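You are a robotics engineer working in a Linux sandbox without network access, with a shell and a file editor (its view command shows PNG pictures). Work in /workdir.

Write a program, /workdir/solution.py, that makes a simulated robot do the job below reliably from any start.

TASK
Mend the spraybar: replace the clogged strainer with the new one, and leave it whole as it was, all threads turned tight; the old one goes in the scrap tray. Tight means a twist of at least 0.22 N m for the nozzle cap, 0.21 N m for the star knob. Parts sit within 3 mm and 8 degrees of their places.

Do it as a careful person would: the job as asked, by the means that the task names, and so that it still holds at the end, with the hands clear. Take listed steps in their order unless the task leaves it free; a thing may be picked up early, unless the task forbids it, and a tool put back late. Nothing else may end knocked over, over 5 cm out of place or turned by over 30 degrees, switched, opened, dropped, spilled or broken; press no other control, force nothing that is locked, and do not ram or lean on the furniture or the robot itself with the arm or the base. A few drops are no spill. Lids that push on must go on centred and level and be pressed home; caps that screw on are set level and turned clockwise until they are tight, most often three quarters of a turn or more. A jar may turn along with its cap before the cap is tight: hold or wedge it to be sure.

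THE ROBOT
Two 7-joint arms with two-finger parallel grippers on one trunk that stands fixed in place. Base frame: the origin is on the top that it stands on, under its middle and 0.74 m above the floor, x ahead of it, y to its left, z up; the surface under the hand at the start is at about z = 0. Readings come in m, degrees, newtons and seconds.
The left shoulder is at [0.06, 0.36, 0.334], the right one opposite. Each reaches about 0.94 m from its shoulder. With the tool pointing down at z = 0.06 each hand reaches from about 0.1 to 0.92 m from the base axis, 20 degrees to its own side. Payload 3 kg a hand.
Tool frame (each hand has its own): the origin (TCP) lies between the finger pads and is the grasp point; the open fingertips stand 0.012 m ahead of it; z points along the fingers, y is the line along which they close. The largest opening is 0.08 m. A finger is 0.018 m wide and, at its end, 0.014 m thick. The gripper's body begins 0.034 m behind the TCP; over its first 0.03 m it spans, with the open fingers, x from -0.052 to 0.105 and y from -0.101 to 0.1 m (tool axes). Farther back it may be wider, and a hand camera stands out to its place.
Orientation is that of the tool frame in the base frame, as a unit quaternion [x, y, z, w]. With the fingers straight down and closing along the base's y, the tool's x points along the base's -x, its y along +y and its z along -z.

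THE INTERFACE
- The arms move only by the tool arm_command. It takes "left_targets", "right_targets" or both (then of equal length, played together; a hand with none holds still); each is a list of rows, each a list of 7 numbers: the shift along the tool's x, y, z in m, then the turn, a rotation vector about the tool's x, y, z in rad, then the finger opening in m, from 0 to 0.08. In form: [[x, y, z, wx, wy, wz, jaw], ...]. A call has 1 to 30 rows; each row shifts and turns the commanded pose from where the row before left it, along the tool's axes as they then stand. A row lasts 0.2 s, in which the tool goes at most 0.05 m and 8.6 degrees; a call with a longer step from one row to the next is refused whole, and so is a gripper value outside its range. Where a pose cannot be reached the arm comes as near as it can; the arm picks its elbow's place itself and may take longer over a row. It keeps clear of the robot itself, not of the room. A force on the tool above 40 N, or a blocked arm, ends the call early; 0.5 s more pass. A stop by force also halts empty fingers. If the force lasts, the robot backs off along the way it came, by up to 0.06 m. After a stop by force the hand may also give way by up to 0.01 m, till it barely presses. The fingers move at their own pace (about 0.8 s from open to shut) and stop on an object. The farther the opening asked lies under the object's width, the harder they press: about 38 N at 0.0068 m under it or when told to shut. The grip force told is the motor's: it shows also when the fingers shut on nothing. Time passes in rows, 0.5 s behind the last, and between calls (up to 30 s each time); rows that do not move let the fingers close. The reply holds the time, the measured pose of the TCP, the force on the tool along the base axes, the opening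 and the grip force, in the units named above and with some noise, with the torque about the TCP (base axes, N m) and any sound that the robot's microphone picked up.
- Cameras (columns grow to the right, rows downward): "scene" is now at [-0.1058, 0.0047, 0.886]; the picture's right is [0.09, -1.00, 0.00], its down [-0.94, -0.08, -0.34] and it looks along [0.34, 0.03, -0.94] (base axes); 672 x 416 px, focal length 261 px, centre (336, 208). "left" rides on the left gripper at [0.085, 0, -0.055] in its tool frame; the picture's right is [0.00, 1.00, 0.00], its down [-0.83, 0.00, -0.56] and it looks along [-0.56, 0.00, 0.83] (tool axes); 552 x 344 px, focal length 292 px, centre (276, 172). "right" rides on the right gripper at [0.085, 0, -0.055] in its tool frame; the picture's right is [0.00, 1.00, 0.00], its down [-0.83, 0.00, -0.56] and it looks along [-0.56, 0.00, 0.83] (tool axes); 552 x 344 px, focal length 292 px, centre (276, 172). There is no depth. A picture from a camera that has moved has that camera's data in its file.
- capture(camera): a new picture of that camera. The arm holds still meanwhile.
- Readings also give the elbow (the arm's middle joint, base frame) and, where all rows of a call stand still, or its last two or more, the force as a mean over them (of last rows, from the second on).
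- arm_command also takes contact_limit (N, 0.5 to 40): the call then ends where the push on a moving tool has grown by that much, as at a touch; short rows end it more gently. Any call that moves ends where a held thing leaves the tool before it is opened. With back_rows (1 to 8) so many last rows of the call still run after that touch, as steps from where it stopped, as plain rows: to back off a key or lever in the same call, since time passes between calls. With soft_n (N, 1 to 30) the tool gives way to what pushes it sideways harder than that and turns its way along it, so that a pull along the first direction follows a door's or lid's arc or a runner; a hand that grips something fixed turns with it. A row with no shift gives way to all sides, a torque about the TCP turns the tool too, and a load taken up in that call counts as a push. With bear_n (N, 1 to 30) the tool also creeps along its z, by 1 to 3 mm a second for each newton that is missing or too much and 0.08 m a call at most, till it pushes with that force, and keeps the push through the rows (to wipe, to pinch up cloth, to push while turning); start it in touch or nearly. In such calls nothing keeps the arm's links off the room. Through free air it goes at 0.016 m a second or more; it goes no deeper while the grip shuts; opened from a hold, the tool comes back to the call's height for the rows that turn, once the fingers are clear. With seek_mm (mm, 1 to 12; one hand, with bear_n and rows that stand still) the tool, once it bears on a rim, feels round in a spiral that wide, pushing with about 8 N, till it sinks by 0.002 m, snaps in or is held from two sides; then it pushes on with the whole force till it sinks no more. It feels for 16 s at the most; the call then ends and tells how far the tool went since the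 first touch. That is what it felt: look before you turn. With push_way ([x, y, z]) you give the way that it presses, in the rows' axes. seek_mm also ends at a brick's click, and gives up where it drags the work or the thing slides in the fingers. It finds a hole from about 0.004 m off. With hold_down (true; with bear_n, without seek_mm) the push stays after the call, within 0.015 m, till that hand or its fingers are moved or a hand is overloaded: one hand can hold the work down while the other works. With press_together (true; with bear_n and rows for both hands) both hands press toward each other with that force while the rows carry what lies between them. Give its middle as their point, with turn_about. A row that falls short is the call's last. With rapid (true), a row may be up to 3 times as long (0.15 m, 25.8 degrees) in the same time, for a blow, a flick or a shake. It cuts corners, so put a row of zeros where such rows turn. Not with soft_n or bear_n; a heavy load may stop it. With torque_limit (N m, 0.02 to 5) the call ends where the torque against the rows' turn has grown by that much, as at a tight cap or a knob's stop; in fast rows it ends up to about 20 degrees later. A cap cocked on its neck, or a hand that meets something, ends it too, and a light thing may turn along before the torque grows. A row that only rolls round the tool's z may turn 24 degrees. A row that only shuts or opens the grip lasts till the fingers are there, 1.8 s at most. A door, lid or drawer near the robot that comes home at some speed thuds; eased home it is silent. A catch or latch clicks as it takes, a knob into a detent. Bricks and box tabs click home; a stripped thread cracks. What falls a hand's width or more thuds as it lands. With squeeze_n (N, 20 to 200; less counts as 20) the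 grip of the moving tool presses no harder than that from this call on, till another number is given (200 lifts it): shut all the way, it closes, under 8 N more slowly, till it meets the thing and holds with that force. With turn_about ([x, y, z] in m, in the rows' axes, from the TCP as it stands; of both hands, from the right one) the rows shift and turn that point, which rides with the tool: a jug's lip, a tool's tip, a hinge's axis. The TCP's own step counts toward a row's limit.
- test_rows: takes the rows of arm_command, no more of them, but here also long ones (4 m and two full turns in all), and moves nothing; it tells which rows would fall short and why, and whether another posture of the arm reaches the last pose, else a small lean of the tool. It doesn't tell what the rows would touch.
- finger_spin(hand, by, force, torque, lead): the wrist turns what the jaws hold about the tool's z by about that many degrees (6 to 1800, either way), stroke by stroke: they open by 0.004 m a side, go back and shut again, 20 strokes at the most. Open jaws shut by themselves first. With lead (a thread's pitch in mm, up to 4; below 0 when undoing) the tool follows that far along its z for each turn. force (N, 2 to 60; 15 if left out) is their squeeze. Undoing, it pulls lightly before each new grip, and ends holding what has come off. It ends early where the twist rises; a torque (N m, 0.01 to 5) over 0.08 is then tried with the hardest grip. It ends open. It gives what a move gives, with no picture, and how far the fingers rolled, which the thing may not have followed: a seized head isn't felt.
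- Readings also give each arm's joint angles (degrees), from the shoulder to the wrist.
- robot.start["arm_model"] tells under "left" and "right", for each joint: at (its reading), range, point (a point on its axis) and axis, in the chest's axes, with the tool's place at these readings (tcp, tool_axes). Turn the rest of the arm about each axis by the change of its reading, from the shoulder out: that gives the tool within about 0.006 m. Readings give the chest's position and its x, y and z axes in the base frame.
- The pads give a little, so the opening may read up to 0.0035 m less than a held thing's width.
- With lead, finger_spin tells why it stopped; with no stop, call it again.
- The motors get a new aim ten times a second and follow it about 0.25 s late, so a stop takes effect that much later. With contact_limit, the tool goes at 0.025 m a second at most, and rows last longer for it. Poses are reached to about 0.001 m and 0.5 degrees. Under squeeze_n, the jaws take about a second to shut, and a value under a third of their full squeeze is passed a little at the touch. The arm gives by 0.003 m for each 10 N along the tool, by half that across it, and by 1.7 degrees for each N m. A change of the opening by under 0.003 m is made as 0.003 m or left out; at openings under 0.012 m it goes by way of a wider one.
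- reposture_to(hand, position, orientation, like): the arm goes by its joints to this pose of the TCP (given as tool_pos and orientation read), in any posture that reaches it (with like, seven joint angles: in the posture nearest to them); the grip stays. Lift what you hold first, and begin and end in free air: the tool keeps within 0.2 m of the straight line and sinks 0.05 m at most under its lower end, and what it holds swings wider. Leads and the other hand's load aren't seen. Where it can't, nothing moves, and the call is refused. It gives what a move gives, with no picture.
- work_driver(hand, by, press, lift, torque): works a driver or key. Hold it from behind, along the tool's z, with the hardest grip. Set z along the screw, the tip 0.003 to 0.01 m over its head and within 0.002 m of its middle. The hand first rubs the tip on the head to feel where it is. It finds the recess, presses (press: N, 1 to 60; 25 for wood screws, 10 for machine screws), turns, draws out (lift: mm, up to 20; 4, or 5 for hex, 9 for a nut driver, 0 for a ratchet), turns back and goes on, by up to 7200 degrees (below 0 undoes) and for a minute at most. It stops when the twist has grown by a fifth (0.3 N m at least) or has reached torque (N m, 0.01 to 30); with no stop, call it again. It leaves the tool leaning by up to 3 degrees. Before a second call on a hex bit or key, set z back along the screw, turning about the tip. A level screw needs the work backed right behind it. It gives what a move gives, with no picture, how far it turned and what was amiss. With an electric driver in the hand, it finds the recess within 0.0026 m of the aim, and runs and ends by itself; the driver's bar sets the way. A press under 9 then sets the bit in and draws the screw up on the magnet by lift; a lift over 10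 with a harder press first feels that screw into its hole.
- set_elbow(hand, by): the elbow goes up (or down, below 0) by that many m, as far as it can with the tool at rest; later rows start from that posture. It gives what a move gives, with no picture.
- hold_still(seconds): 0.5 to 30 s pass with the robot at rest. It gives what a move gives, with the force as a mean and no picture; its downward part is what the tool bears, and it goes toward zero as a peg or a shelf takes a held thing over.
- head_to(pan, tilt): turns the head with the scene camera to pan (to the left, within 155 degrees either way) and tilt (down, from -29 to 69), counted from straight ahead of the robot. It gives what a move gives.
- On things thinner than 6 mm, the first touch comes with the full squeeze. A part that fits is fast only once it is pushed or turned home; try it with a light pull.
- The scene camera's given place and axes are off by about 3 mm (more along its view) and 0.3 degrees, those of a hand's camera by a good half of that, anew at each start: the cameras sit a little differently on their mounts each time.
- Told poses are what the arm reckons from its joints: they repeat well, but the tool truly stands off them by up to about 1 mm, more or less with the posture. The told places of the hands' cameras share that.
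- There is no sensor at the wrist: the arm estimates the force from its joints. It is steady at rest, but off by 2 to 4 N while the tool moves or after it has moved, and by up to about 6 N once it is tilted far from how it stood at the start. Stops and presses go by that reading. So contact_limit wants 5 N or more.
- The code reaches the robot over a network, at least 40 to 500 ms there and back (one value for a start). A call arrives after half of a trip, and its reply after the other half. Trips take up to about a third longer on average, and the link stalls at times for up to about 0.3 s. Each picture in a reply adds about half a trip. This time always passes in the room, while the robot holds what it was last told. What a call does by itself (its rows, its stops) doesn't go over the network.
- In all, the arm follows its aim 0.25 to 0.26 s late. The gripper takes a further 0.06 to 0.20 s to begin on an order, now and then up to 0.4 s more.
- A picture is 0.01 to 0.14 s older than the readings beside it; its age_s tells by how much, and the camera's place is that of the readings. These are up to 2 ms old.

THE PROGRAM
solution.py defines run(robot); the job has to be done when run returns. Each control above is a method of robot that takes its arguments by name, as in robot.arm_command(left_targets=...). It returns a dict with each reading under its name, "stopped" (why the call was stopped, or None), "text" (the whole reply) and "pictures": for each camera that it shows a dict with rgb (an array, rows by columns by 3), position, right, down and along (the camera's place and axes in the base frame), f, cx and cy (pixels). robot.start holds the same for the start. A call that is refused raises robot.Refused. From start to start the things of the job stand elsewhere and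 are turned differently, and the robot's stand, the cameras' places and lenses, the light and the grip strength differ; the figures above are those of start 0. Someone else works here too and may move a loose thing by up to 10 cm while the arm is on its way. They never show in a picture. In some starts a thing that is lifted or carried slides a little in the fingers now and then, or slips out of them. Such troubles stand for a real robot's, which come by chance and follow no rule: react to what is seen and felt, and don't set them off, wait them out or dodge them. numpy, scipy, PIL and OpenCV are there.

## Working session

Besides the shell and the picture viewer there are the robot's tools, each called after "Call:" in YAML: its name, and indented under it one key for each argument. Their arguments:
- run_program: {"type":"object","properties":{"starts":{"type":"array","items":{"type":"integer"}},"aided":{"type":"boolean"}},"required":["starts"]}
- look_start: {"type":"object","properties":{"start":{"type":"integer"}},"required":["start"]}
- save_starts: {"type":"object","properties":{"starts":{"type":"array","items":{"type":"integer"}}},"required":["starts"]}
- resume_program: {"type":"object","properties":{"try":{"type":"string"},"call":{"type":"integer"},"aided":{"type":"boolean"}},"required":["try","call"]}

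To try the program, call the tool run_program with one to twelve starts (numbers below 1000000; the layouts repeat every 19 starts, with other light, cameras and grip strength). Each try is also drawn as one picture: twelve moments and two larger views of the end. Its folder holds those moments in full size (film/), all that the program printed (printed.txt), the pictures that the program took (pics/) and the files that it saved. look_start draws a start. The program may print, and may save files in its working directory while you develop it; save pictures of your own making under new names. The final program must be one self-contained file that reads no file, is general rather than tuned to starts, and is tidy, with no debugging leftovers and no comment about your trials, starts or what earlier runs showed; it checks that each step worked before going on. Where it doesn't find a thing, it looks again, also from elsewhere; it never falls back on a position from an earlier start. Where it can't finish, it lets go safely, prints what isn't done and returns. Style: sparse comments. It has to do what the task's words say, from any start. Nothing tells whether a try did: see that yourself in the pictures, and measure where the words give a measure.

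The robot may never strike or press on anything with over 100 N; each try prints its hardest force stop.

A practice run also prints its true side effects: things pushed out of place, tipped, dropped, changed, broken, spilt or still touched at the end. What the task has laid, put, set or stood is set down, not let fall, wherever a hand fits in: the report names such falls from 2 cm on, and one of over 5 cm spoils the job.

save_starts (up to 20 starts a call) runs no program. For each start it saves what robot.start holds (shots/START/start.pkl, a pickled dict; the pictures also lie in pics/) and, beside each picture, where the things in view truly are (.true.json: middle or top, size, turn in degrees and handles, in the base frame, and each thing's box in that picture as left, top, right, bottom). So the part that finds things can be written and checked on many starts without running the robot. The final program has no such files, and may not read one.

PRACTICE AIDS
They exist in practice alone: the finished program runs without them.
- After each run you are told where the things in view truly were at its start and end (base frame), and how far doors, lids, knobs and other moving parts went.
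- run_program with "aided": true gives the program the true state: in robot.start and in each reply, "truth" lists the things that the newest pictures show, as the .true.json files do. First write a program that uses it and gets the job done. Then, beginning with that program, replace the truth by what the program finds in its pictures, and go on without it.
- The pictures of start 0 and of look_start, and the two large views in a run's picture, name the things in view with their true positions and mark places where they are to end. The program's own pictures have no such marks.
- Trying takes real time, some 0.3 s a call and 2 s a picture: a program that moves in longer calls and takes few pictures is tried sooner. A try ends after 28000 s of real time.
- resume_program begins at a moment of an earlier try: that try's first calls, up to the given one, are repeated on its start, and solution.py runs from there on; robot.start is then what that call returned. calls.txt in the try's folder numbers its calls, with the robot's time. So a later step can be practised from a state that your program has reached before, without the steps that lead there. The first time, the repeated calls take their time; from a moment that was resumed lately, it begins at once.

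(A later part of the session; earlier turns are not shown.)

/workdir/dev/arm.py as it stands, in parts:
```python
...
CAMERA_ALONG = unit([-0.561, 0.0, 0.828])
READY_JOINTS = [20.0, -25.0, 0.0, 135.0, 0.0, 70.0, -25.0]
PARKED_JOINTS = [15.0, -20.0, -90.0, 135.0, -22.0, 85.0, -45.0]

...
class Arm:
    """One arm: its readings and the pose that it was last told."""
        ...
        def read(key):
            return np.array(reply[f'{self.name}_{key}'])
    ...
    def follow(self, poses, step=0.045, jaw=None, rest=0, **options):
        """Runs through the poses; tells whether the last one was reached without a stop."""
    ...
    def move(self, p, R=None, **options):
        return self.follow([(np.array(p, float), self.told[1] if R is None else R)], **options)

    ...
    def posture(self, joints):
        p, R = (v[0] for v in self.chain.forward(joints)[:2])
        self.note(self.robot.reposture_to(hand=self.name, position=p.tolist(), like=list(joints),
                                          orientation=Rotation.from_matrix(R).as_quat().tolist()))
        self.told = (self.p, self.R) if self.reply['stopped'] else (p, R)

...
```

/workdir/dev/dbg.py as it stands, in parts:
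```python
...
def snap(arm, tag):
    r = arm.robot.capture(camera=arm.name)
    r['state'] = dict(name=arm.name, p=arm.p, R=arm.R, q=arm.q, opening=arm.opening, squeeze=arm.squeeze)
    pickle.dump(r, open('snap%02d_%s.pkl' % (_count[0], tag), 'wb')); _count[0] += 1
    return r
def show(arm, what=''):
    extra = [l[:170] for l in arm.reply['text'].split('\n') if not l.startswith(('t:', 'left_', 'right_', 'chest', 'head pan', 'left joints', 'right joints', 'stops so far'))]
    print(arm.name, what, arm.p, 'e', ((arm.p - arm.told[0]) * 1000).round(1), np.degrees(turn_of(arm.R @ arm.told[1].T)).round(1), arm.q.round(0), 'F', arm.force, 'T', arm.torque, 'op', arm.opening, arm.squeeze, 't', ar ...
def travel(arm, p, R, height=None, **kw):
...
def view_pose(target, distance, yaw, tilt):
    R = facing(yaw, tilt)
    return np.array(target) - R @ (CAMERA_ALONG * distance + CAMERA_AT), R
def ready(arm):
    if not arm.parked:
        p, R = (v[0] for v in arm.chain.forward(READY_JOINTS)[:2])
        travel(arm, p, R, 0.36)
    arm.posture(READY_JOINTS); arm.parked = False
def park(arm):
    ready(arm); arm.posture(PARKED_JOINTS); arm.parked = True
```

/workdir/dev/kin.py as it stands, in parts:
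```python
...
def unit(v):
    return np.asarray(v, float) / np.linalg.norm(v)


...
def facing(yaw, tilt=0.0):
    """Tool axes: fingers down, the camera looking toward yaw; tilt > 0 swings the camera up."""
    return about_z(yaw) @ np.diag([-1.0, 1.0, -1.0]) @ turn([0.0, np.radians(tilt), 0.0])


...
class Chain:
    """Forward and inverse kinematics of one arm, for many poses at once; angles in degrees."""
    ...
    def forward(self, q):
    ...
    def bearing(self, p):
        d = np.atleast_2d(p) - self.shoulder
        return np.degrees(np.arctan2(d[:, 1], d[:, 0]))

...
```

View /workdir/pics/a.png

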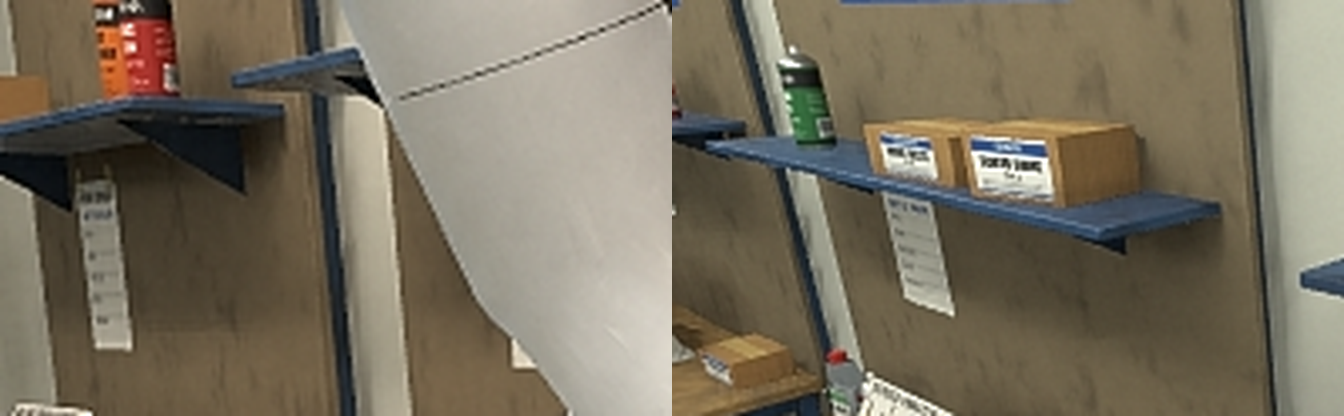

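```bash
cd /workdir; python3 - <<'EOF'
s=open('dev/arm.py').read()
s=s.replace("READY_JOINTS = [20.0, -25.0, 0.0, 135.0, 0.0, 70.0, -25.0]","READY_JOINTS = [25.0, -35.0, 0.0, 150.0, 0.0, 65.0, -20.0]")
s=s.replace("PARKED_JOINTS = [15.0, -20.0, -90.0, 135.0, -22.0, 85.0, -45.0]","PARKED_JOINTS = [15.0, -20.0, -90.0, 120.0, -22.0, 75.0, -45.0]")
open('dev/arm.py','w').write(s)
s=open('dev/dbg.py').read()
s=s.replace("travel(arm, p, R, 0.36)","travel(arm, p, R, 0.30)")
s+='''
_note = Arm.note
def _noted(self, reply):
    _note(self, reply)
    odd = [l[:200] for l in reply['text'].split('\\n') if not l.startswith(('t:', 'left_', 'right_', 'chest', 'head pan', 'left joints', 'right joints', 'stops so far', 'hardest press'))]
    if odd: print('   !', self.name, 't', reply['t'], self.p, odd)
    return reply
Arm.note = _noted
'''
open('dev/dbg.py','w').write(s)
EOF
cat dev/kin.py dev/arm.py dev/dbg.py > solution.py; cat >> solution.py <<'EOF'

def run(robot):
    L, R = Arm(robot, 'left'), Arm(robot, 'right')
    things = {}
    def keep(r):
        for t in r['truth']: things.setdefault(t['name'], {})[tuple(t.get('centre', t.get('top')))] = t
    for a in (L, R):
        hub = a.chain.shoulder
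        d = unit((a.p - hub)[:2])
        z = np.clip(a.p[2], 0.30, 0.35)
        a.follow([(np.array([*(a.p[:2] - 0.03 * d), z]), a.R), (np.array([*(hub[:2] + 0.37 * d), 0.34]), a.R)], jaw=0.08)
    L.posture(PARKED_JOINTS); L.parked = True
    R.posture(READY_JOINTS)
    for tgt, tilt in (((0.47, -0.38, 0), 10), ((0.30, -0.03, 0), 25)):
        R.move(*view_pose(tgt, 0.54, 0, tilt)); show(R); keep(snap(R, 'survey'))
    R.posture(READY_JOINTS); R.posture(PARKED_JOINTS); R.parked = True; ready(L)
    for tgt, tilt in (((0.45, 0.45, 0), 12), ((0.29, 0.22, 0), 27)):
        L.move(*view_pose(tgt, 0.54, 0, tilt)); show(L); keep(snap(L, 'survey'))
    L.posture(READY_JOINTS)
    knobs = sorted(things['star knob'], key=lambda c: c[1])
    for a, other, k in ((L, R, knobs[0]), (R, L, knobs[-1])):
        if a is R: park(L); ready(R)
        b = a.chain.bearing(np.array(k))[0]
        travel(a, [k[0], k[1] + a.chain.side * 0.1, 0.3], facing(b + a.chain.side * 70), 0.3)
        for yaw, z in ((70, 0.19), (70, 0.135), (-20, 0.135), (-110, 0.135)):
            travel(a, [k[0], k[1], z], facing(b + a.chain.side * yaw)); snap(a, 'knob')
EOF
python3 - <<'EOF'
exec(open('/workdir/solution.py').read())
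st=pickle.load(open('/workdir/shots/4/start.pkl','rb'))
c=Chain(st,'left')
Q=np.linspace(READY_JOINTS,PARKED_JOINTS,6)
p,R,pts,ax=c.forward(Q); print(p,R[:,:,2]); print(p-0.29*R[:,:,2])
for tgt,t in (((0.47, -0.38, 0), 10), ((0.30, -0.03, 0), 25),((0.45, 0.45, 0), 12), ((0.29, 0.22, 0), 27)):
    p,R=view_pose(tgt,0.54,0,t); print(p,p-0.29*R[:,2])
EOF
```

```text
[[0.3839 0.209  0.3456]
 [0.4411 0.3261 0.3624]
 [0.4545 0.4734 0.3584]
 [0.4084 0.6284 0.3392]
 [0.2984 0.7636 0.3144]
 [0.1333 0.852  0.2961]] [[ 0.      0.0001 -1.    ]
 [-0.0162 -0.0923 -0.9956]
 [-0.0157 -0.1508 -0.9884]
 [-0.0187 -0.1793 -0.9836]
 [-0.0409 -0.1916 -0.9806]
 [-0.0875 -0.208  -0.9742]]
[[0.3839 0.2089 0.6356]
 [0.4458 0.3529 0.6511]
 [0.459  0.5171 0.6451]
 [0.4139 0.6804 0.6244]
 [0.3103 0.8192 0.5988]
 [0.1587 0.9124 0.5786]]
[ 0.3235 -0.38    0.4239] [ 0.3739 -0.38    0.7095]
[ 0.2682 -0.03    0.4474] [ 0.3908 -0.03    0.7102]
[0.3184 0.45   0.4288] [0.3787 0.45   0.7125]
[0.2738 0.22   0.4482] [0.4055 0.22   0.7066]
```

Call:
run_program:
  starts: [0,2,3,9,10,11]
  aided: true

```text
start 0: the program ran to its end; ended at 76 s after 38 calls; force stops 0; side effects: none; picture: runs/012_start0/film.png
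truly, at the start (base frame, m): new strainer middle [0.202, 0.363, 0.017], turned 37.0 degrees; nozzle guard middle [0.21, 0.0, 0.089], turned -90.0 degrees; star knob middle [0.21, 0.188, 0.105], turned -90.0 degrees; star knob middle [0.21, -0.188, 0.105], turned -90.0 degrees; scrap tray top [0.21, -0.335, 0.004], turned -90.0 degrees; leaflet middle [0.454, 0.014, 0.133], turned -78.0 degrees; penetrating oil can middle [0.64, -0.55, 0.099], turned -96.0 degrees
truly, at the end (base frame, m): brass tip middle [0.21, 0.135, 0.09], turned -90.0 degrees; new strainer middle [0.202, 0.363, 0.017], turned 37.0 degrees; brass tip middle [0.21, -0.135, 0.09], turned -90.0 degrees; nozzle guard middle [0.21, 0.0, 0.089], turned -90.0 degrees; nozzle cap middle [0.21, 0.135, 0.075], turned -90.0 degrees; nozzle cap middle [0.21, 0.045, 0.075], turned -90.0 degrees; nozzle cap middle [0.21, -0.045, 0.075], turned -90.0 degrees; nozzle cap middle [0.21, -0.135, 0.075], turned -90.0 degrees; star knob middle [0.21, 0.188, 0.105], turned -90.0 degrees; star knob middle [0.21, -0.188, 0.105], turned -90.0 degrees; scrap tray top [0.21, -0.335, 0.004], turned -90.0 degrees; strainer block middle [0.2, 0.29, 0.015], turned -90.0 degrees; leaflet middle [0.454, 0.014, 0.133], turned -78.0 degrees
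right  [ 0.323  -0.3804  0.4233] e [-0.5 -0.4 -0.6] [ 0.2 -0.1  0.2] [  5. -48.  -6. 145.  -4.  93.   1.] F [-0.5  0.2 -0.8] T [-0.02 -0.03  0.03] op 0.0799 0.1 t 11.8 
right  [ 0.2678 -0.0296  0.4475] e [-0.4  0.4  0.1] [-0.2 -0.   0. ] [ 18. -23.  25. 122.  25.  99.  39.] F [ 1.7  0.7 -0.4] T [-0.11  0.09 -0.07] op 0.0799 0.0 t 14.2 
left  [0.3184 0.4496 0.4284] e [ 0.  -0.4 -0.4] [-0.6 -0.2  0.2] [  0. -46. -12. 142. -10.  95.  -7.] F [-0.1 -0.5 -1.4] T [ 0.36 -0.03 -0.06] op 0.0799 0.0 t 25.9 
left  [0.2741 0.2203 0.4484] e [0.3 0.3 0.2] [ 0.2 -0.2 -0.1] [  9. -40.  11. 135.  14. 110.  18.] F [-0.6  0.8 -1.3] T [ 0.06  0.03 -0.05] op 0.0799 0.1 t 27.9

start 2: the program ran to its end; ended at 69 s after 38 calls; force stops 0; side effects: none; picture: runs/012_start2/film.png
truly, at the start (base frame, m): new strainer middle [0.268, 0.469, 0.017], turned -134.0 degrees; nozzle guard middle [0.31, 0.1, 0.089], turned -90.0 degrees; star knob middle [0.31, 0.288, 0.105], turned -90.0 degrees; star knob middle [0.31, -0.088, 0.105], turned -90.0 degrees; scrap tray top [0.31, -0.235, 0.004], turned -90.0 degrees; leaflet middle [0.529, -0.025, 0.133], turned -96.0 degrees; strainer block middle [0.3, 0.39, 0.015], turned -90.0 degrees; scrap tray middle [0.31, -0.235, 0.014], turned -90.0 degrees; penetrating oil can middle [0.74, -0.45, 0.099], turned -96.0 degrees; thread tape box middle [0.74, 0.62, 0.045], turned -86.0 degrees
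truly, at the end (base frame, m): brass tip middle [0.31, 0.235, 0.09], turned -90.0 degrees; new strainer middle [0.268, 0.469, 0.017], turned -134.0 degrees; brass tip middle [0.31, -0.035, 0.09], turned -90.0 degrees; nozzle guard middle [0.31, 0.1, 0.089], turned -90.0 degrees; nozzle cap middle [0.31, 0.235, 0.075], turned -90.0 degrees; nozzle cap middle [0.31, 0.145, 0.075], turned -90.0 degrees; nozzle cap middle [0.31, -0.035, 0.075], turned -90.0 degrees; star knob middle [0.31, 0.288, 0.105], turned -90.0 degrees; star knob middle [0.31, -0.088, 0.105], turned -90.0 degrees; scrap tray top [0.31, -0.235, 0.004], turned -90.0 degrees; strainer block middle [0.3, 0.39, 0.015], turned -90.0 degrees; leaflet middle [0.529, -0.025, 0.133], turned -96.0 degrees
right  [ 0.323  -0.3797  0.4239] e [-0.5  0.3 -0. ] [-0.  -0.1 -0.1] [  5. -48.  -6. 145.  -4.  93.   2.] F [ 0.8 -1.7 -0.2] T [ 0.25  0.1  -0.15] op 0.0799 0.1 t 9.3 
right  [ 0.268  -0.0295  0.4467] e [-0.2  0.5 -0.7] [ 0.1 -0.   0.1] [ 18. -23.  25. 122.  25.  99.  39.] F [0.5 1.3 1.4] T [-0.2   0.02  0.09] op 0.0799 0.0 t 11.8 
left  [0.3185 0.4492 0.4284] e [ 0.1 -0.8 -0.4] [-0.3  0.1  0. ] [  0. -46. -12. 142. -10.  95.  -7.] F [-0.7  0.2 -0.4] T [ 0.15 -0.17 -0.1 ] op 0.0799 0.1 t 22.5 
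left  [0.2741 0.2203 0.448 ] e [ 0.3  0.3 -0.2] [ 0.3 -0.1 -0.2] [  9. -39.  11. 135.  14. 110.  18.] F [-0.1  0.8  0.7] T [-0.01 -0.02  0.16] op 0.0799 0.0 t 24.3

start 3: the program ran to its end; ended at 81 s after 38 calls; force stops 0; side effects: none; picture: runs/012_start3/film.png
truly, at the start (base frame, m): brass tip middle [0.21, 0.185, 0.09], turned -90.0 degrees; new strainer middle [0.108, 0.195, 0.017], turned 68.0 degrees; brass tip middle [0.21, 0.095, 0.09], turned -90.0 degrees; brass tip middle [0.21, 0.005, 0.09], turned -90.0 degrees; brass tip middle [0.21, -0.085, 0.09], turned -90.0 degrees; nozzle guard middle [0.21, 0.05, 0.089], turned -90.0 degrees; star knob middle [0.21, 0.238, 0.105], turned -90.0 degrees; star knob middle [0.21, -0.138, 0.105], turned -90.0 degrees; scrap tray top [0.21, -0.285, 0.004], turned -90.0 degrees; penetrating oil can middle [0.64, -0.5, 0.099], turned -96.0 degrees; thread tape box middle [0.64, 0.57, 0.045], turned -86.0 degrees; leaflet middle [0.503, -0.023, 0.133], turned -90.0 degrees; strainer block middle [0.2, 0.34, 0.015], turned -90.0 degrees
truly, at the end (base frame, m): brass tip middle [0.21, 0.185, 0.09], turned -90.0 degrees; new strainer middle [0.108, 0.195, 0.017], turned 68.0 degrees; brass tip middle [0.21, 0.095, 0.09], turned -90.0 degrees; brass tip middle [0.21, 0.005, 0.09], turned -90.0 degrees; brass tip middle [0.21, -0.085, 0.09], turned -90.0 degrees; nozzle guard middle [0.21, 0.05, 0.089], turned -90.0 degrees; nozzle cap middle [0.21, 0.185, 0.075], turned -90.0 degrees; nozzle cap middle [0.21, 0.095, 0.075], turned -90.0 degrees; nozzle cap middle [0.21, 0.005, 0.075], turned -90.0 degrees; nozzle cap middle [0.21, -0.085, 0.075], turned -90.0 degrees;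 star knob middle [0.21, 0.238, 0.105], turned -90.0 degrees; star knob middle [0.21, -0.138, 0.105], turned -90.0 degrees; scrap tray top [0.21, -0.285, 0.004], turned -90.0 degrees; strainer block middle [0.2, 0.34, 0.015], turned -90.0 degrees; leaflet middle [0.503, -0.023, 0.133], turned -90.0 degrees
right  [ 0.3229 -0.3797  0.4236] e [-0.6  0.3 -0.3] [ 0.  -0.2  0. ] [  4. -48.  -6. 145.  -4.  93.   1.] F [ 1.9 -2.7 -0.3] T [ 0.27  0.18 -0.03] op 0.08 0.0 t 10.2 
right  [ 0.268  -0.0296  0.4469] e [-0.2  0.4 -0.5] [-0.1  0.2  0.1] [ 17. -23.  26. 122.  26.  99.  39.] F [ 0.7 -3.9  0.3] T [ 0.55 -0.24 -0.04] op 0.08 0.0 t 13.0 
left  [0.3174 0.4498 0.4285] e [-1.  -0.2 -0.3] [-0.1 -0.2 -0.1] [  1. -46. -12. 142. -10.  95.  -7.] F [ 0.7 -0.4 -2.2] T [ 0.1   0.1  -0.03] op 0.08 0.1 t 25.8 
left  [0.2733 0.2204 0.448 ] e [-0.5  0.4 -0.2] [ 0.2 -0.2 -0.2] [ 10. -40.  10. 135.  14. 110.  18.] F [0.  1.8 0.2] T [-0.13  0.32  0.1 ] op 0.08 0.0 t 28.2

start 9: the program ran to its end; ended at 81 s after 38 calls; force stops 0; side effects: none; picture: runs/012_start9/film.png
truly, at the start (base frame, m): brass tip middle [0.26, 0.235, 0.09], turned -90.0 degrees; brass tip middle [0.26, 0.145, 0.09], turned -90.0 degrees; brass tip middle [0.26, 0.055, 0.09], turned -90.0 degrees; brass tip middle [0.26, -0.035, 0.09], turned -90.0 degrees; nozzle guard middle [0.26, 0.1, 0.089], turned -90.0 degrees; nozzle cap middle [0.26, 0.235, 0.075], turned -90.0 degrees; nozzle cap middle [0.26, 0.145, 0.075], turned -90.0 degrees; nozzle cap middle [0.26, 0.055, 0.075], turned -90.0 degrees; nozzle cap middle [0.26, -0.035, 0.075], turned -90.0 degrees; star knob middle [0.26, 0.288, 0.105], turned -90.0 degrees; star knob middle [0.26, -0.088, 0.105], turned -90.0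 degrees; leaflet middle [0.566, 0.099, 0.133], turned -107.0 degrees; strainer block middle [0.25, 0.39, 0.015], turned -90.0 degrees; penetrating oil can middle [0.69, -0.45, 0.099], turned -96.0 degrees
truly, at the end (base frame, m): brass tip middle [0.26, 0.235, 0.09], turned -90.0 degrees; new strainer middle [0.317, 0.233, 0.017], turned 122.0 degrees; brass tip middle [0.26, 0.145, 0.09], turned -90.0 degrees; brass tip middle [0.26, 0.055, 0.09], turned -90.0 degrees; brass tip middle [0.26, -0.035, 0.09], turned -90.0 degrees; nozzle guard middle [0.26, 0.1, 0.089], turned -90.0 degrees; nozzle cap middle [0.26, 0.235, 0.075], turned -90.0 degrees; nozzle cap middle [0.26, 0.145, 0.075], turned -90.0 degrees; nozzle cap middle [0.26, 0.055, 0.075], turned -90.0 degrees; nozzle cap middle [0.26, -0.035, 0.075], turned -90.0 degrees; star knob middle [0.26, 0.288, 0.105], turned -90.0 degrees; star knob middle [0.26, -0.088, 0.105], turned -90.0 degrees; scrap tray top [0.26, -0.235, 0.004], turned -90.0 degrees; strainer block middle [0.25, 0.39, 0.015], turned -90.0 degrees; leaflet middle [0.566, 0.099, 0.133], turned -107.0 degrees
right  [ 0.3241 -0.3799  0.425 ] e [0.6 0.1 1.1] [ 0.  -0.1  0. ] [  4. -48.  -6. 144.  -4.  93.   1.] F [ 1.2  1.  -0.5] T [-0.12  0.17  0.03] op 0.08 0.0 t 11.8 
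right  [ 0.2688 -0.0295  0.4476] e [0.6 0.5 0.2] [-0.1  0.1  0.2] [ 17. -23.  26. 122.  25.  99.  39.] F [-1.1 -1.2  0.1] T [ 0.09 -0.08 -0.14] op 0.08 0.0 t 14.7 
left  [0.3183 0.4504 0.4284] e [-0.1  0.4 -0.4] [-0.3  0.   0. ] [  0. -46. -12. 142. -10.  95.  -7.] F [ 3.7  0.  -0.4] T [-0.08  0.32 -0.2 ] op 0.08 0.2 t 26.6 
left  [0.2734 0.22   0.4482] e [-0.4  0.  -0. ] [ 0.2 -0.2 -0.2] [  9. -40.  11. 135.  14. 110.  18.] F [ 1.9 -0.2  0.4] T [ 0.02  0.24 -0.28] op 0.08 0.1 t 29.0

start 10: the program ran to its end; ended at 81 s after 38 calls; force stops 0; side effects: none; picture: runs/012_start10/film.png
truly, at the start (base frame, m): brass tip middle [0.26, 0.235, 0.09], turned -90.0 degrees; new strainer middle [0.223, 0.265, 0.017], turned 150.0 degrees; brass tip middle [0.26, 0.145, 0.09], turned -90.0 degrees; nozzle guard middle [0.26, 0.1, 0.089], turned -90.0 degrees; star knob middle [0.26, 0.288, 0.105], turned -90.0 degrees; star knob middle [0.26, -0.088, 0.105], turned -90.0 degrees; leaflet middle [0.573, 0.162, 0.133], turned -107.0 degrees; thread tape box middle [0.69, 0.62, 0.045], turned -86.0 degrees; strainer block middle [0.25, 0.39, 0.015], turned -90.0 degrees
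truly, at the end (base frame, m): brass tip middle [0.26, 0.235, 0.09], turned -90.0 degrees; brass tip middle [0.26, -0.035, 0.09], turned -90.0 degrees; nozzle guard middle [0.26, 0.1, 0.089], turned -90.0 degrees; nozzle cap middle [0.26, 0.235, 0.075], turned -90.0 degrees; nozzle cap middle [0.26, 0.145, 0.075], turned -90.0 degrees; nozzle cap middle [0.26, -0.035, 0.075], turned -90.0 degrees; star knob middle [0.26, 0.288, 0.105], turned -90.0 degrees; star knob middle [0.26, -0.088, 0.105], turned -90.0 degrees; scrap tray top [0.26, -0.235, 0.004], turned -90.0 degrees; strainer block middle [0.25, 0.39, 0.015], turned -90.0 degrees; leaflet middle [0.573, 0.162, 0.133], turned -107.0 degrees
right  [ 0.323  -0.3794  0.4235] e [-0.5  0.6 -0.4] [ 0.2 -0.   0.1] [  5. -48.  -6. 145.  -4.  93.   1.] F [-0.2  0.6 -1.1] T [-0.04  0.02 -0.24] op 0.0801 0.0 t 12.3 
right  [ 0.2674 -0.0295  0.4473] e [-0.8  0.5 -0.1] [-0.3  0.1  0.2] [ 17. -23.  25. 121.  25.  99.  39.] F [-2.  -1.2  0.1] T [ 0.15 -0.26  0.06] op 0.0801 0.0 t 15.2 
left  [0.3177 0.4499 0.4288] e [-0.7 -0.1  0. ] [-0.1 -0.1  0. ] [  0. -46. -12. 142. -10.  95.  -7.] F [ 0.3 -2.1 -0.3] T [ 0.13 -0.47 -0.01] op 0.0801 0.1 t 27.1 
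left  [0.2736 0.2204 0.4487] e [-0.2  0.4  0.5] [ 0.1  0.1 -0.4] [  9. -39.  11. 135.  14. 110.  17.] F [-0.4  1.6  0.5] T [ 0.08 -0.09  0.23] op 0.0801 0.0 t 29.5

start 11: the program ran to its end; ended at 70 s after 38 calls; force stops 0; side effects: none; picture: runs/012_start11/film.png
truly, at the start (base frame, m): brass tip middle [0.26, 0.235, 0.09], turned -90.0 degrees; new strainer middle [0.233, 0.361, 0.009], turned 89.0 degrees; brass tip middle [0.26, 0.145, 0.09], turned -90.0 degrees; brass tip middle [0.26, 0.055, 0.09], turned -90.0 degrees; brass tip middle [0.26, -0.035, 0.09], turned -90.0 degrees; nozzle guard middle [0.26, 0.1, 0.089], turned -90.0 degrees; star knob middle [0.26, 0.288, 0.105], turned -90.0 degrees; star knob middle [0.26, -0.088, 0.105], turned -90.0 degrees; penetrating oil can middle [0.69, -0.45, 0.099], turned -96.0 degrees; leaflet middle [0.439, 0.115, 0.133], turned -100.0 degrees; thread tape box middle [0.69, 0.62, 0.045], turned -86.0 degrees; strainer block middle [0.174, 0.324, 0.015], turned -104.0 degrees
truly, at the end (base frame, m): brass tip middle [0.26, 0.235, 0.09], turned -90.0 degrees; new strainer middle [0.233, 0.361, 0.009], turned 89.0 degrees; brass tip middle [0.26, -0.035, 0.09], turned -90.0 degrees; nozzle guard middle [0.26, 0.1, 0.089], turned -90.0 degrees; nozzle cap middle [0.26, 0.235, 0.075], turned -90.0 degrees; nozzle cap middle [0.26, 0.145, 0.075], turned -90.0 degrees; nozzle cap middle [0.26, 0.055, 0.075], turned -90.0 degrees; nozzle cap middle [0.26, -0.035, 0.075], turned -90.0 degrees; star knob middle [0.26, 0.288, 0.105], turned -90.0 degrees; star knob middle [0.26, -0.088, 0.105], turned -90.0 degrees; scrap tray top [0.26, -0.235, 0.004], turned -90.0 degrees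; strainer block middle [0.174, 0.324, 0.015], turned -104.0 degrees; leaflet middle [0.439, 0.115, 0.133], turned -100.0 degrees
right  [ 0.323  -0.3794  0.4241] e [-0.5  0.6  0.2] [ 0.1 -0.2 -0.1] [  4. -48.  -6. 145.  -4.  93.   1.] F [0.1 0.7 0.3] T [-0.11  0.03 -0.18] op 0.0799 0.1 t 9.7 
right  [ 0.268  -0.029   0.4475] e [-0.2  1.   0.1] [-0.1 -0.   0.1] [ 17. -23.  26. 122.  25.  99.  39.] F [ 0.2 -0.7  0.6] T [-0.03  0.08 -0.17] op 0.0799 0.1 t 12.0 
left  [0.3179 0.4503 0.429 ] e [-0.5  0.3  0.2] [-0.2  0.1 -0.1] [  0. -46. -12. 142. -10.  96.  -8.] F [ 2.3  1.2 -2.8] T [-0.03  0.22 -0.06] op 0.0799 0.0 t 22.7 
left  [0.2733 0.2204 0.4482] e [-0.5  0.4 -0. ] [ 0.2 -0.2 -0.2] [  9. -40.  11. 135.  14. 110.  17.] F [3.  2.1 0.1] T [-0.11  0.15  0.11] op 0.0799 0.0 t 24.6
```

```bash
cd /workdir && ls && ls dev runs && cat dev/kin.py dev/arm.py dev/dbg.py
```

```text
dev
pics
runs
shots
solution.py
start0
dev:
arm.py
base.py
dbg.py
kin.py
mont.py
ortho.py
t_kin.py

runs:
002_start1
003_start4
004_start4
005_start4
006_start4
007_start4
008_start4
009_start4
010_start0
010_start18
010_start5
011_start0
011_start2
012_start0
012_start10
012_start11
012_start2
012_start3
012_start9
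import numpy as np
import cv2
from scipy.optimize import least_squares
from scipy.spatial.transform import Rotation

UP = np.array([0.0, 0.0, 1.0])


def unit(v):
    return np.asarray(v, float) / np.linalg.norm(v)


def turn(vector):
    return Rotation.from_rotvec(vector).as_matrix()


def turn_of(matrix):
    return Rotation.from_matrix(matrix).as_rotvec()


def about_z(degrees):
    return turn(UP * np.radians(degrees))


def facing(yaw, tilt=0.0):
    """Tool axes: fingers down, the camera looking toward yaw; tilt > 0 swings the camera up."""
    return about_z(yaw) @ np.diag([-1.0, 1.0, -1.0]) @ turn([0.0, np.radians(tilt), 0.0])


def wrap(degrees):
    return (degrees + 180.0) % 360.0 - 180.0


class Chain:
    """Forward and inverse kinematics of one arm, for many poses at once; angles in degrees."""

    def __init__(self, start, name):
        model = start['arm_model'][name]
        chest, axes = np.array(start['chest position']), np.array(start['chest axes'])
        self.side = 1 if name == 'left' else -1
        self.at = np.array(model['at'])
        self.low, self.high = np.array(model['range']).T
        self.points = chest + np.array(model['point']) @ axes
        self.axes = np.array([unit(a) for a in np.array(model['axis']) @ axes])
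        self.tcp = chest + np.array(model['tcp']) @ axes
        self.tool = Rotation.from_matrix((np.array(model['tool_axes']) @ axes).T).as_matrix()
        self.shoulder = self.points[0]

    def forward(self, q):
        q = np.radians(np.atleast_2d(q) - self.at)
        R, t = np.tile(np.eye(3), (len(q), 1, 1)), np.zeros((len(q), 3))
        points, axes = [], []
        for k in range(7):
            points.append(t + R @ self.points[k])
            axes.append(R @ self.axes[k])
            R = R @ turn(q[:, k:k + 1] * self.axes[k])
            t = points[-1] - R @ self.points[k]
        return t + R @ self.tcp, R @ self.tool, np.stack(points, 1), np.stack(axes, 1)

    def bearing(self, p):
        d = np.atleast_2d(p) - self.shoulder
        return np.degrees(np.arctan2(d[:, 1], d[:, 0]))

    def seed(self, p, R):
        """The plain elbow-up posture nearest to each pose."""
        bearing = self.bearing(p)
        yaw = np.degrees(np.arctan2(-R[:, 0, 1], R[:, 1, 1]))
        middle = (self.low[6] + self.high[6]) / 2
        q = np.tile([0.0, 20.0, 0.0, 120.0, 0.0, 40.0, 0.0], (len(bearing), 1))
        q[:, 0] = -self.side * bearing
        q[:, 6] = middle + wrap(self.side * (yaw - bearing) - middle)
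        return q

    def inverse(self, p, R, q=None, margin=5.0):
        """Joint angles for each pose, and whether they reach it."""
        p, R = np.atleast_2d(p), np.reshape(R, (-1, 3, 3))
        q = self.seed(p, R) if q is None else np.array(np.broadcast_to(q, (len(p), 7)), float)
        low, high = self.low + margin, self.high - margin
        low[2], high[2] = -50.0, 50.0
        weight = np.ones((len(p), 7))
        for _ in range(40):
            at, axes_now, points, axes = self.forward(q)
            miss = np.hstack([p - at, 0.3 * turn_of(R @ axes_now.transpose(0, 2, 1))])
            good = np.linalg.norm(miss, axis=1) < 5e-4
            if good.all():
                break
            J = np.concatenate([np.cross(axes, at[:, None] - points), 0.3 * axes], 2) * weight[..., None]
            gain = np.linalg.solve(J.transpose(0, 2, 1) @ J + 2e-4 * np.eye(6), miss[..., None])
            step = np.degrees((J @ gain)[..., 0]) * weight
            q += step / np.maximum(1.0, np.abs(step).max(1, keepdims=True) / 15.0)
            weight = np.where((q < low) | (q > high), 0.2, np.minimum(1.0, weight * 1.3))
            q = np.clip(q, low, high)
        return q, good


CAMERA_AT = np.array([0.085, 0.0, -0.055])
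CAMERA_ALONG = unit([-0.561, 0.0, 0.828])
READY_JOINTS = [25.0, -35.0, 0.0, 150.0, 0.0, 65.0, -20.0]
PARKED_JOINTS = [15.0, -20.0, -90.0, 120.0, -22.0, 75.0, -45.0]


class Trouble(Exception):
    """A step that did not work."""


class Arm:
    """One arm: its readings and the pose that it was last told."""

    def __init__(self, robot, name):
        self.robot, self.name = robot, name
        self.chain = Chain(robot.start, name)
        self.note(robot.start)
        self.told = self.p, self.R
        self.jaw = self.opening
        self.parked = False

    def note(self, reply):
        def read(key):
            return np.array(reply[f'{self.name}_{key}'])
        self.reply = reply
        self.p, self.R = read('tool_pos'), Rotation.from_quat(read('orientation')).as_matrix()
        self.force, self.torque, self.q = read('wrist_force'), read('wrist_torque'), read('joint angles')
        self.opening, self.squeeze = float(read('opening')), float(read('finger_force'))
        return reply

    def rows(self, poses, step):
        p0, R0 = self.told
        rows = []
        for p, R in poses:
            spin = turn_of(R0.T @ R)
            count = int(max(np.linalg.norm(p - p0) / step, np.linalg.norm(spin) / np.radians(8.3))) + 1
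            for k in range(count):
                shift = (R0 @ turn(spin * k / count)).T @ (p - p0) / count
                rows.append([float(v) for v in (*shift, *(spin / count), self.jaw)])
            p0, R0 = p, R
        return rows

    def follow(self, poses, step=0.045, jaw=None, rest=0, **options):
        """Runs through the poses; tells whether the last one was reached without a stop."""
        if jaw is not None:
            self.jaw = float(np.clip(jaw, 0.0, 0.08))
        rows = self.rows(poses, step) + [[0.0] * 6 + [self.jaw]] * rest
        for k in range(0, len(rows), 30):
            reply = self.note(self.robot.arm_command(**{f'{self.name}_targets': rows[k:k + 30]}, **options))
            if reply['stopped'] or 'out of reach' in reply['text']:
                self.told = self.p, self.R
                return False
        self.told = poses[-1]
        return True

    def move(self, p, R=None, **options):
        return self.follow([(np.array(p, float), self.told[1] if R is None else R)], **options)

    def shift(self, by, **options):
        return self.move(self.told[0] + by, **options)

    def settle(self, p, R, within=0.0004):
        """Moves through free air to the pose and takes out what is left of the error."""
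        reached = self.move(p, R, step=0.02)
        for _ in range(3):
            if not reached or max(np.linalg.norm(self.p - p), 0.12 * np.linalg.norm(turn_of(self.R.T @ R))) < within:
                break
            self.told = self.p, self.R
            reached = self.move(p, R)
        return reached

    def posture(self, joints):
        p, R = (v[0] for v in self.chain.forward(joints)[:2])
        self.note(self.robot.reposture_to(hand=self.name, position=p.tolist(), like=list(joints),
                                          orientation=Rotation.from_matrix(R).as_quat().tolist()))
        self.told = (self.p, self.R) if self.reply['stopped'] else (p, R)

    def sweep(self, p0, R0, q0, p1, R1, q1):
        """Poses along an arc round the shoulder, rolling the way that the last joint allows."""
        hub = self.chain.shoulder
        (r0, a0), (r1, a1) = ((np.hypot(*(p - hub)[:2]), self.chain.bearing(p)[0]) for p in (p0, p1))
        roll = self.chain.side * (q1[6] - q0[6]) + a1 - a0
        apart = R1 @ R0.T
        plain = np.degrees(np.arctan2(apart[1, 0] - apart[0, 1], apart[0, 0] + apart[1, 1]))
        roll += wrap(plain - roll)
        lean = turn_of(R0.T @ about_z(-roll) @ R1)
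        count = int(max(np.linalg.norm(p1 - p0) / 0.035, (abs(roll) + np.degrees(np.linalg.norm(lean))) / 8.0)) + 1
        poses = []
        for s in np.arange(1, count + 1) / count:
            r, a = r0 + s * (r1 - r0), np.radians(a0 + s * (a1 - a0))
            p = np.array([hub[0] + r * np.cos(a), hub[1] + r * np.sin(a), p0[2] + s * (p1[2] - p0[2])])
            poses.append((p, about_z(s * roll) @ R0 @ turn(s * lean)))
        return poses


import pickle
np.set_printoptions(precision=4, suppress=True, linewidth=200)
_count = [0]
def snap(arm, tag):
    r = arm.robot.capture(camera=arm.name)
    r['state'] = dict(name=arm.name, p=arm.p, R=arm.R, q=arm.q, opening=arm.opening, squeeze=arm.squeeze)
    pickle.dump(r, open('snap%02d_%s.pkl' % (_count[0], tag), 'wb')); _count[0] += 1
    return r
def show(arm, what=''):
    extra = [l[:170] for l in arm.reply['text'].split('\n') if not l.startswith(('t:', 'left_', 'right_', 'chest', 'head pan', 'left joints', 'right joints', 'stops so far'))]
    print(arm.name, what, arm.p, 'e', ((arm.p - arm.told[0]) * 1000).round(1), np.degrees(turn_of(arm.R @ arm.told[1].T)).round(1), arm.q.round(0), 'F', arm.force, 'T', arm.torque, 'op', arm.opening, arm.squeeze, 't', arm.reply['t'], extra or '')
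def travel(arm, p, R, height=None, **kw):
    p = np.array(p, float)
    q, good = arm.chain.inverse(p, R)
    if not good[0]: print('NO IK', p)
    p0, R0 = arm.told
    a, b = p0.copy(), p.copy()
    if height: a[2] = max(a[2], height); b[2] = max(b[2], height)
    ok = arm.follow([(a, R0)] + arm.sweep(a, R0, arm.q, b, R, q[0]) + [(p, R)], **kw)
    if not ok: show(arm, 'FAILED')
    return ok
def view_pose(target, distance, yaw, tilt):
    R = facing(yaw, tilt)
    return np.array(target) - R @ (CAMERA_ALONG * distance + CAMERA_AT), R
def ready(arm):
    if not arm.parked:
        p, R = (v[0] for v in arm.chain.forward(READY_JOINTS)[:2])
        travel(arm, p, R, 0.30)
    arm.posture(READY_JOINTS); arm.parked = False
def park(arm):
    ready(arm); arm.posture(PARKED_JOINTS); arm.parked = True

_note = Arm.note
def _noted(self, reply):
    _note(self, reply)
    odd = [l[:200] for l in reply['text'].split('\n') if not l.startswith(('t:', 'left_', 'right_', 'chest', 'head pan', 'left joints', 'right joints', 'stops so far', 'hardest press'))]
    if odd: print('   !', self.name, 't', reply['t'], self.p, odd)
    return reply
Arm.note = _noted
```

```bash
cd /workdir && tail -70 solution.py && cat dev/mont.py && ls runs/012_start0 runs/012_start0/pics && nproc && free -g
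```

```text
            p = np.array([hub[0] + r * np.cos(a), hub[1] + r * np.sin(a), p0[2] + s * (p1[2] - p0[2])])
            poses.append((p, about_z(s * roll) @ R0 @ turn(s * lean)))
        return poses


import pickle
np.set_printoptions(precision=4, suppress=True, linewidth=200)
_count = [0]
def snap(arm, tag):
    r = arm.robot.capture(camera=arm.name)
    r['state'] = dict(name=arm.name, p=arm.p, R=arm.R, q=arm.q, opening=arm.opening, squeeze=arm.squeeze)
    pickle.dump(r, open('snap%02d_%s.pkl' % (_count[0], tag), 'wb')); _count[0] += 1
    return r
def show(arm, what=''):
    extra = [l[:170] for l in arm.reply['text'].split('\n') if not l.startswith(('t:', 'left_', 'right_', 'chest', 'head pan', 'left joints', 'right joints', 'stops so far'))]
    print(arm.name, what, arm.p, 'e', ((arm.p - arm.told[0]) * 1000).round(1), np.degrees(turn_of(arm.R @ arm.told[1].T)).round(1), arm.q.round(0), 'F', arm.force, 'T', arm.torque, 'op', arm.opening, arm.squeeze, 't', arm.reply['t'], extra or '')
def travel(arm, p, R, height=None, **kw):
    p = np.array(p, float)
    q, good = arm.chain.inverse(p, R)
    if not good[0]: print('NO IK', p)
    p0, R0 = arm.told
    a, b = p0.copy(), p.copy()
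    if height: a[2] = max(a[2], height); b[2] = max(b[2], height)
    ok = arm.follow([(a, R0)] + arm.sweep(a, R0, arm.q, b, R, q[0]) + [(p, R)], **kw)
    if not ok: show(arm, 'FAILED')
    return ok
def view_pose(target, distance, yaw, tilt):
    R = facing(yaw, tilt)
    return np.array(target) - R @ (CAMERA_ALONG * distance + CAMERA_AT), R
def ready(arm):
    if not arm.parked:
        p, R = (v[0] for v in arm.chain.forward(READY_JOINTS)[:2])
        travel(arm, p, R, 0.30)
    arm.posture(READY_JOINTS); arm.parked = False
def park(arm):
    ready(arm); arm.posture(PARKED_JOINTS); arm.parked = True

_note = Arm.note
def _noted(self, reply):
    _note(self, reply)
    odd = [l[:200] for l in reply['text'].split('\n') if not l.startswith(('t:', 'left_', 'right_', 'chest', 'head pan', 'left joints', 'right joints', 'stops so far', 'hardest press'))]
    if odd: print('   !', self.name, 't', reply['t'], self.p, odd)
    return reply
Arm.note = _noted

def run(robot):
    L, R = Arm(robot, 'left'), Arm(robot, 'right')
    things = {}
    def keep(r):
        for t in r['truth']: things.setdefault(t['name'], {})[tuple(t.get('centre', t.get('top')))] = t
    for a in (L, R):
        hub = a.chain.shoulder
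        d = unit((a.p - hub)[:2])
        z = np.clip(a.p[2], 0.30, 0.35)
        a.follow([(np.array([*(a.p[:2] - 0.03 * d), z]), a.R), (np.array([*(hub[:2] + 0.37 * d), 0.34]), a.R)], jaw=0.08)
    L.posture(PARKED_JOINTS); L.parked = True
    R.posture(READY_JOINTS)
    for tgt, tilt in (((0.47, -0.38, 0), 10), ((0.30, -0.03, 0), 25)):
        R.move(*view_pose(tgt, 0.54, 0, tilt)); show(R); keep(snap(R, 'survey'))
    R.posture(READY_JOINTS); R.posture(PARKED_JOINTS); R.parked = True; ready(L)
    for tgt, tilt in (((0.45, 0.45, 0), 12), ((0.29, 0.22, 0), 27)):
        L.move(*view_pose(tgt, 0.54, 0, tilt)); show(L); keep(snap(L, 'survey'))
    L.posture(READY_JOINTS)
    knobs = sorted(things['star knob'], key=lambda c: c[1])
    for a, other, k in ((L, R, knobs[0]), (R, L, knobs[-1])):
        if a is R: park(L); ready(R)
        b = a.chain.bearing(np.array(k))[0]
        travel(a, [k[0], k[1] + a.chain.side * 0.1, 0.3], facing(b + a.chain.side * 70), 0.3)
        for yaw, z in ((70, 0.19), (70, 0.135), (-20, 0.135), (-110, 0.135)):
            travel(a, [k[0], k[1], z], facing(b + a.chain.side * yaw)); snap(a, 'knob')
import sys
from PIL import Image, ImageDraw
out=sys.argv[1]; cols=int(sys.argv[2]); sc=float(sys.argv[3]); fs=sys.argv[4:]
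ims=[Image.open(f).convert('RGB') for f in fs]
w=int(max(i.width for i in ims)*sc); h=int(max(i.height for i in ims)*sc)
M=Image.new('RGB',(w*cols,h*((len(ims)+cols-1)//cols)))
for k,(im,f) in enumerate(zip(ims,fs)):
    im=im.resize((int(im.width*sc),int(im.height*sc)),Image.LANCZOS)
    ImageDraw.Draw(im).text((3,3),'/'.join(f.split('/')[-3:]),fill=(255,255,0))
    M.paste(im,((k%cols)*w,(k//cols)*h))
M.save(out)
runs/012_start0:
calls.txt
film
film.png
pics
printed.txt
snap00_survey.pkl
snap01_survey.pkl
snap02_survey.pkl
snap03_survey.pkl
snap04_knob.pkl
snap05_knob.pkl
snap06_knob.pkl
snap07_knob.pkl
snap08_knob.pkl
snap09_knob.pkl
snap10_knob.pkl
snap11_knob.pkl
solution.py

runs/012_start0/pics:
000_left.json
000_left.png
000_right.json
000_right.png
000_scene.json
000_scene.png
007_right.json
007_right.png
010_right.json
010_right.png
017_left.json
017_left.png
019_left.json
019_left.png
024_left.json
024_left.png
026_left.json
026_left.png
029_left.json
029_left.png
031_left.json
031_left.png
041_right.json
041_right.png
043_right.json
043_right.png
046_right.json
046_right.png
048_right.json
048_right.png
2
               total        used        free      shared  buff/cache   available
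Mem:               3           0           3           0           0           3
Swap:              0           0           0
```

```bash
cd /workdir && python dev/mont.py /tmp/m.png 4 0.9 $(for s in 0 2 3 9; do ls runs/012_start$s/pics/0[0-9][0-9]_{right,left}.png | grep -v 000_ | sort | head -4; done)
```

```text
(no output)
```

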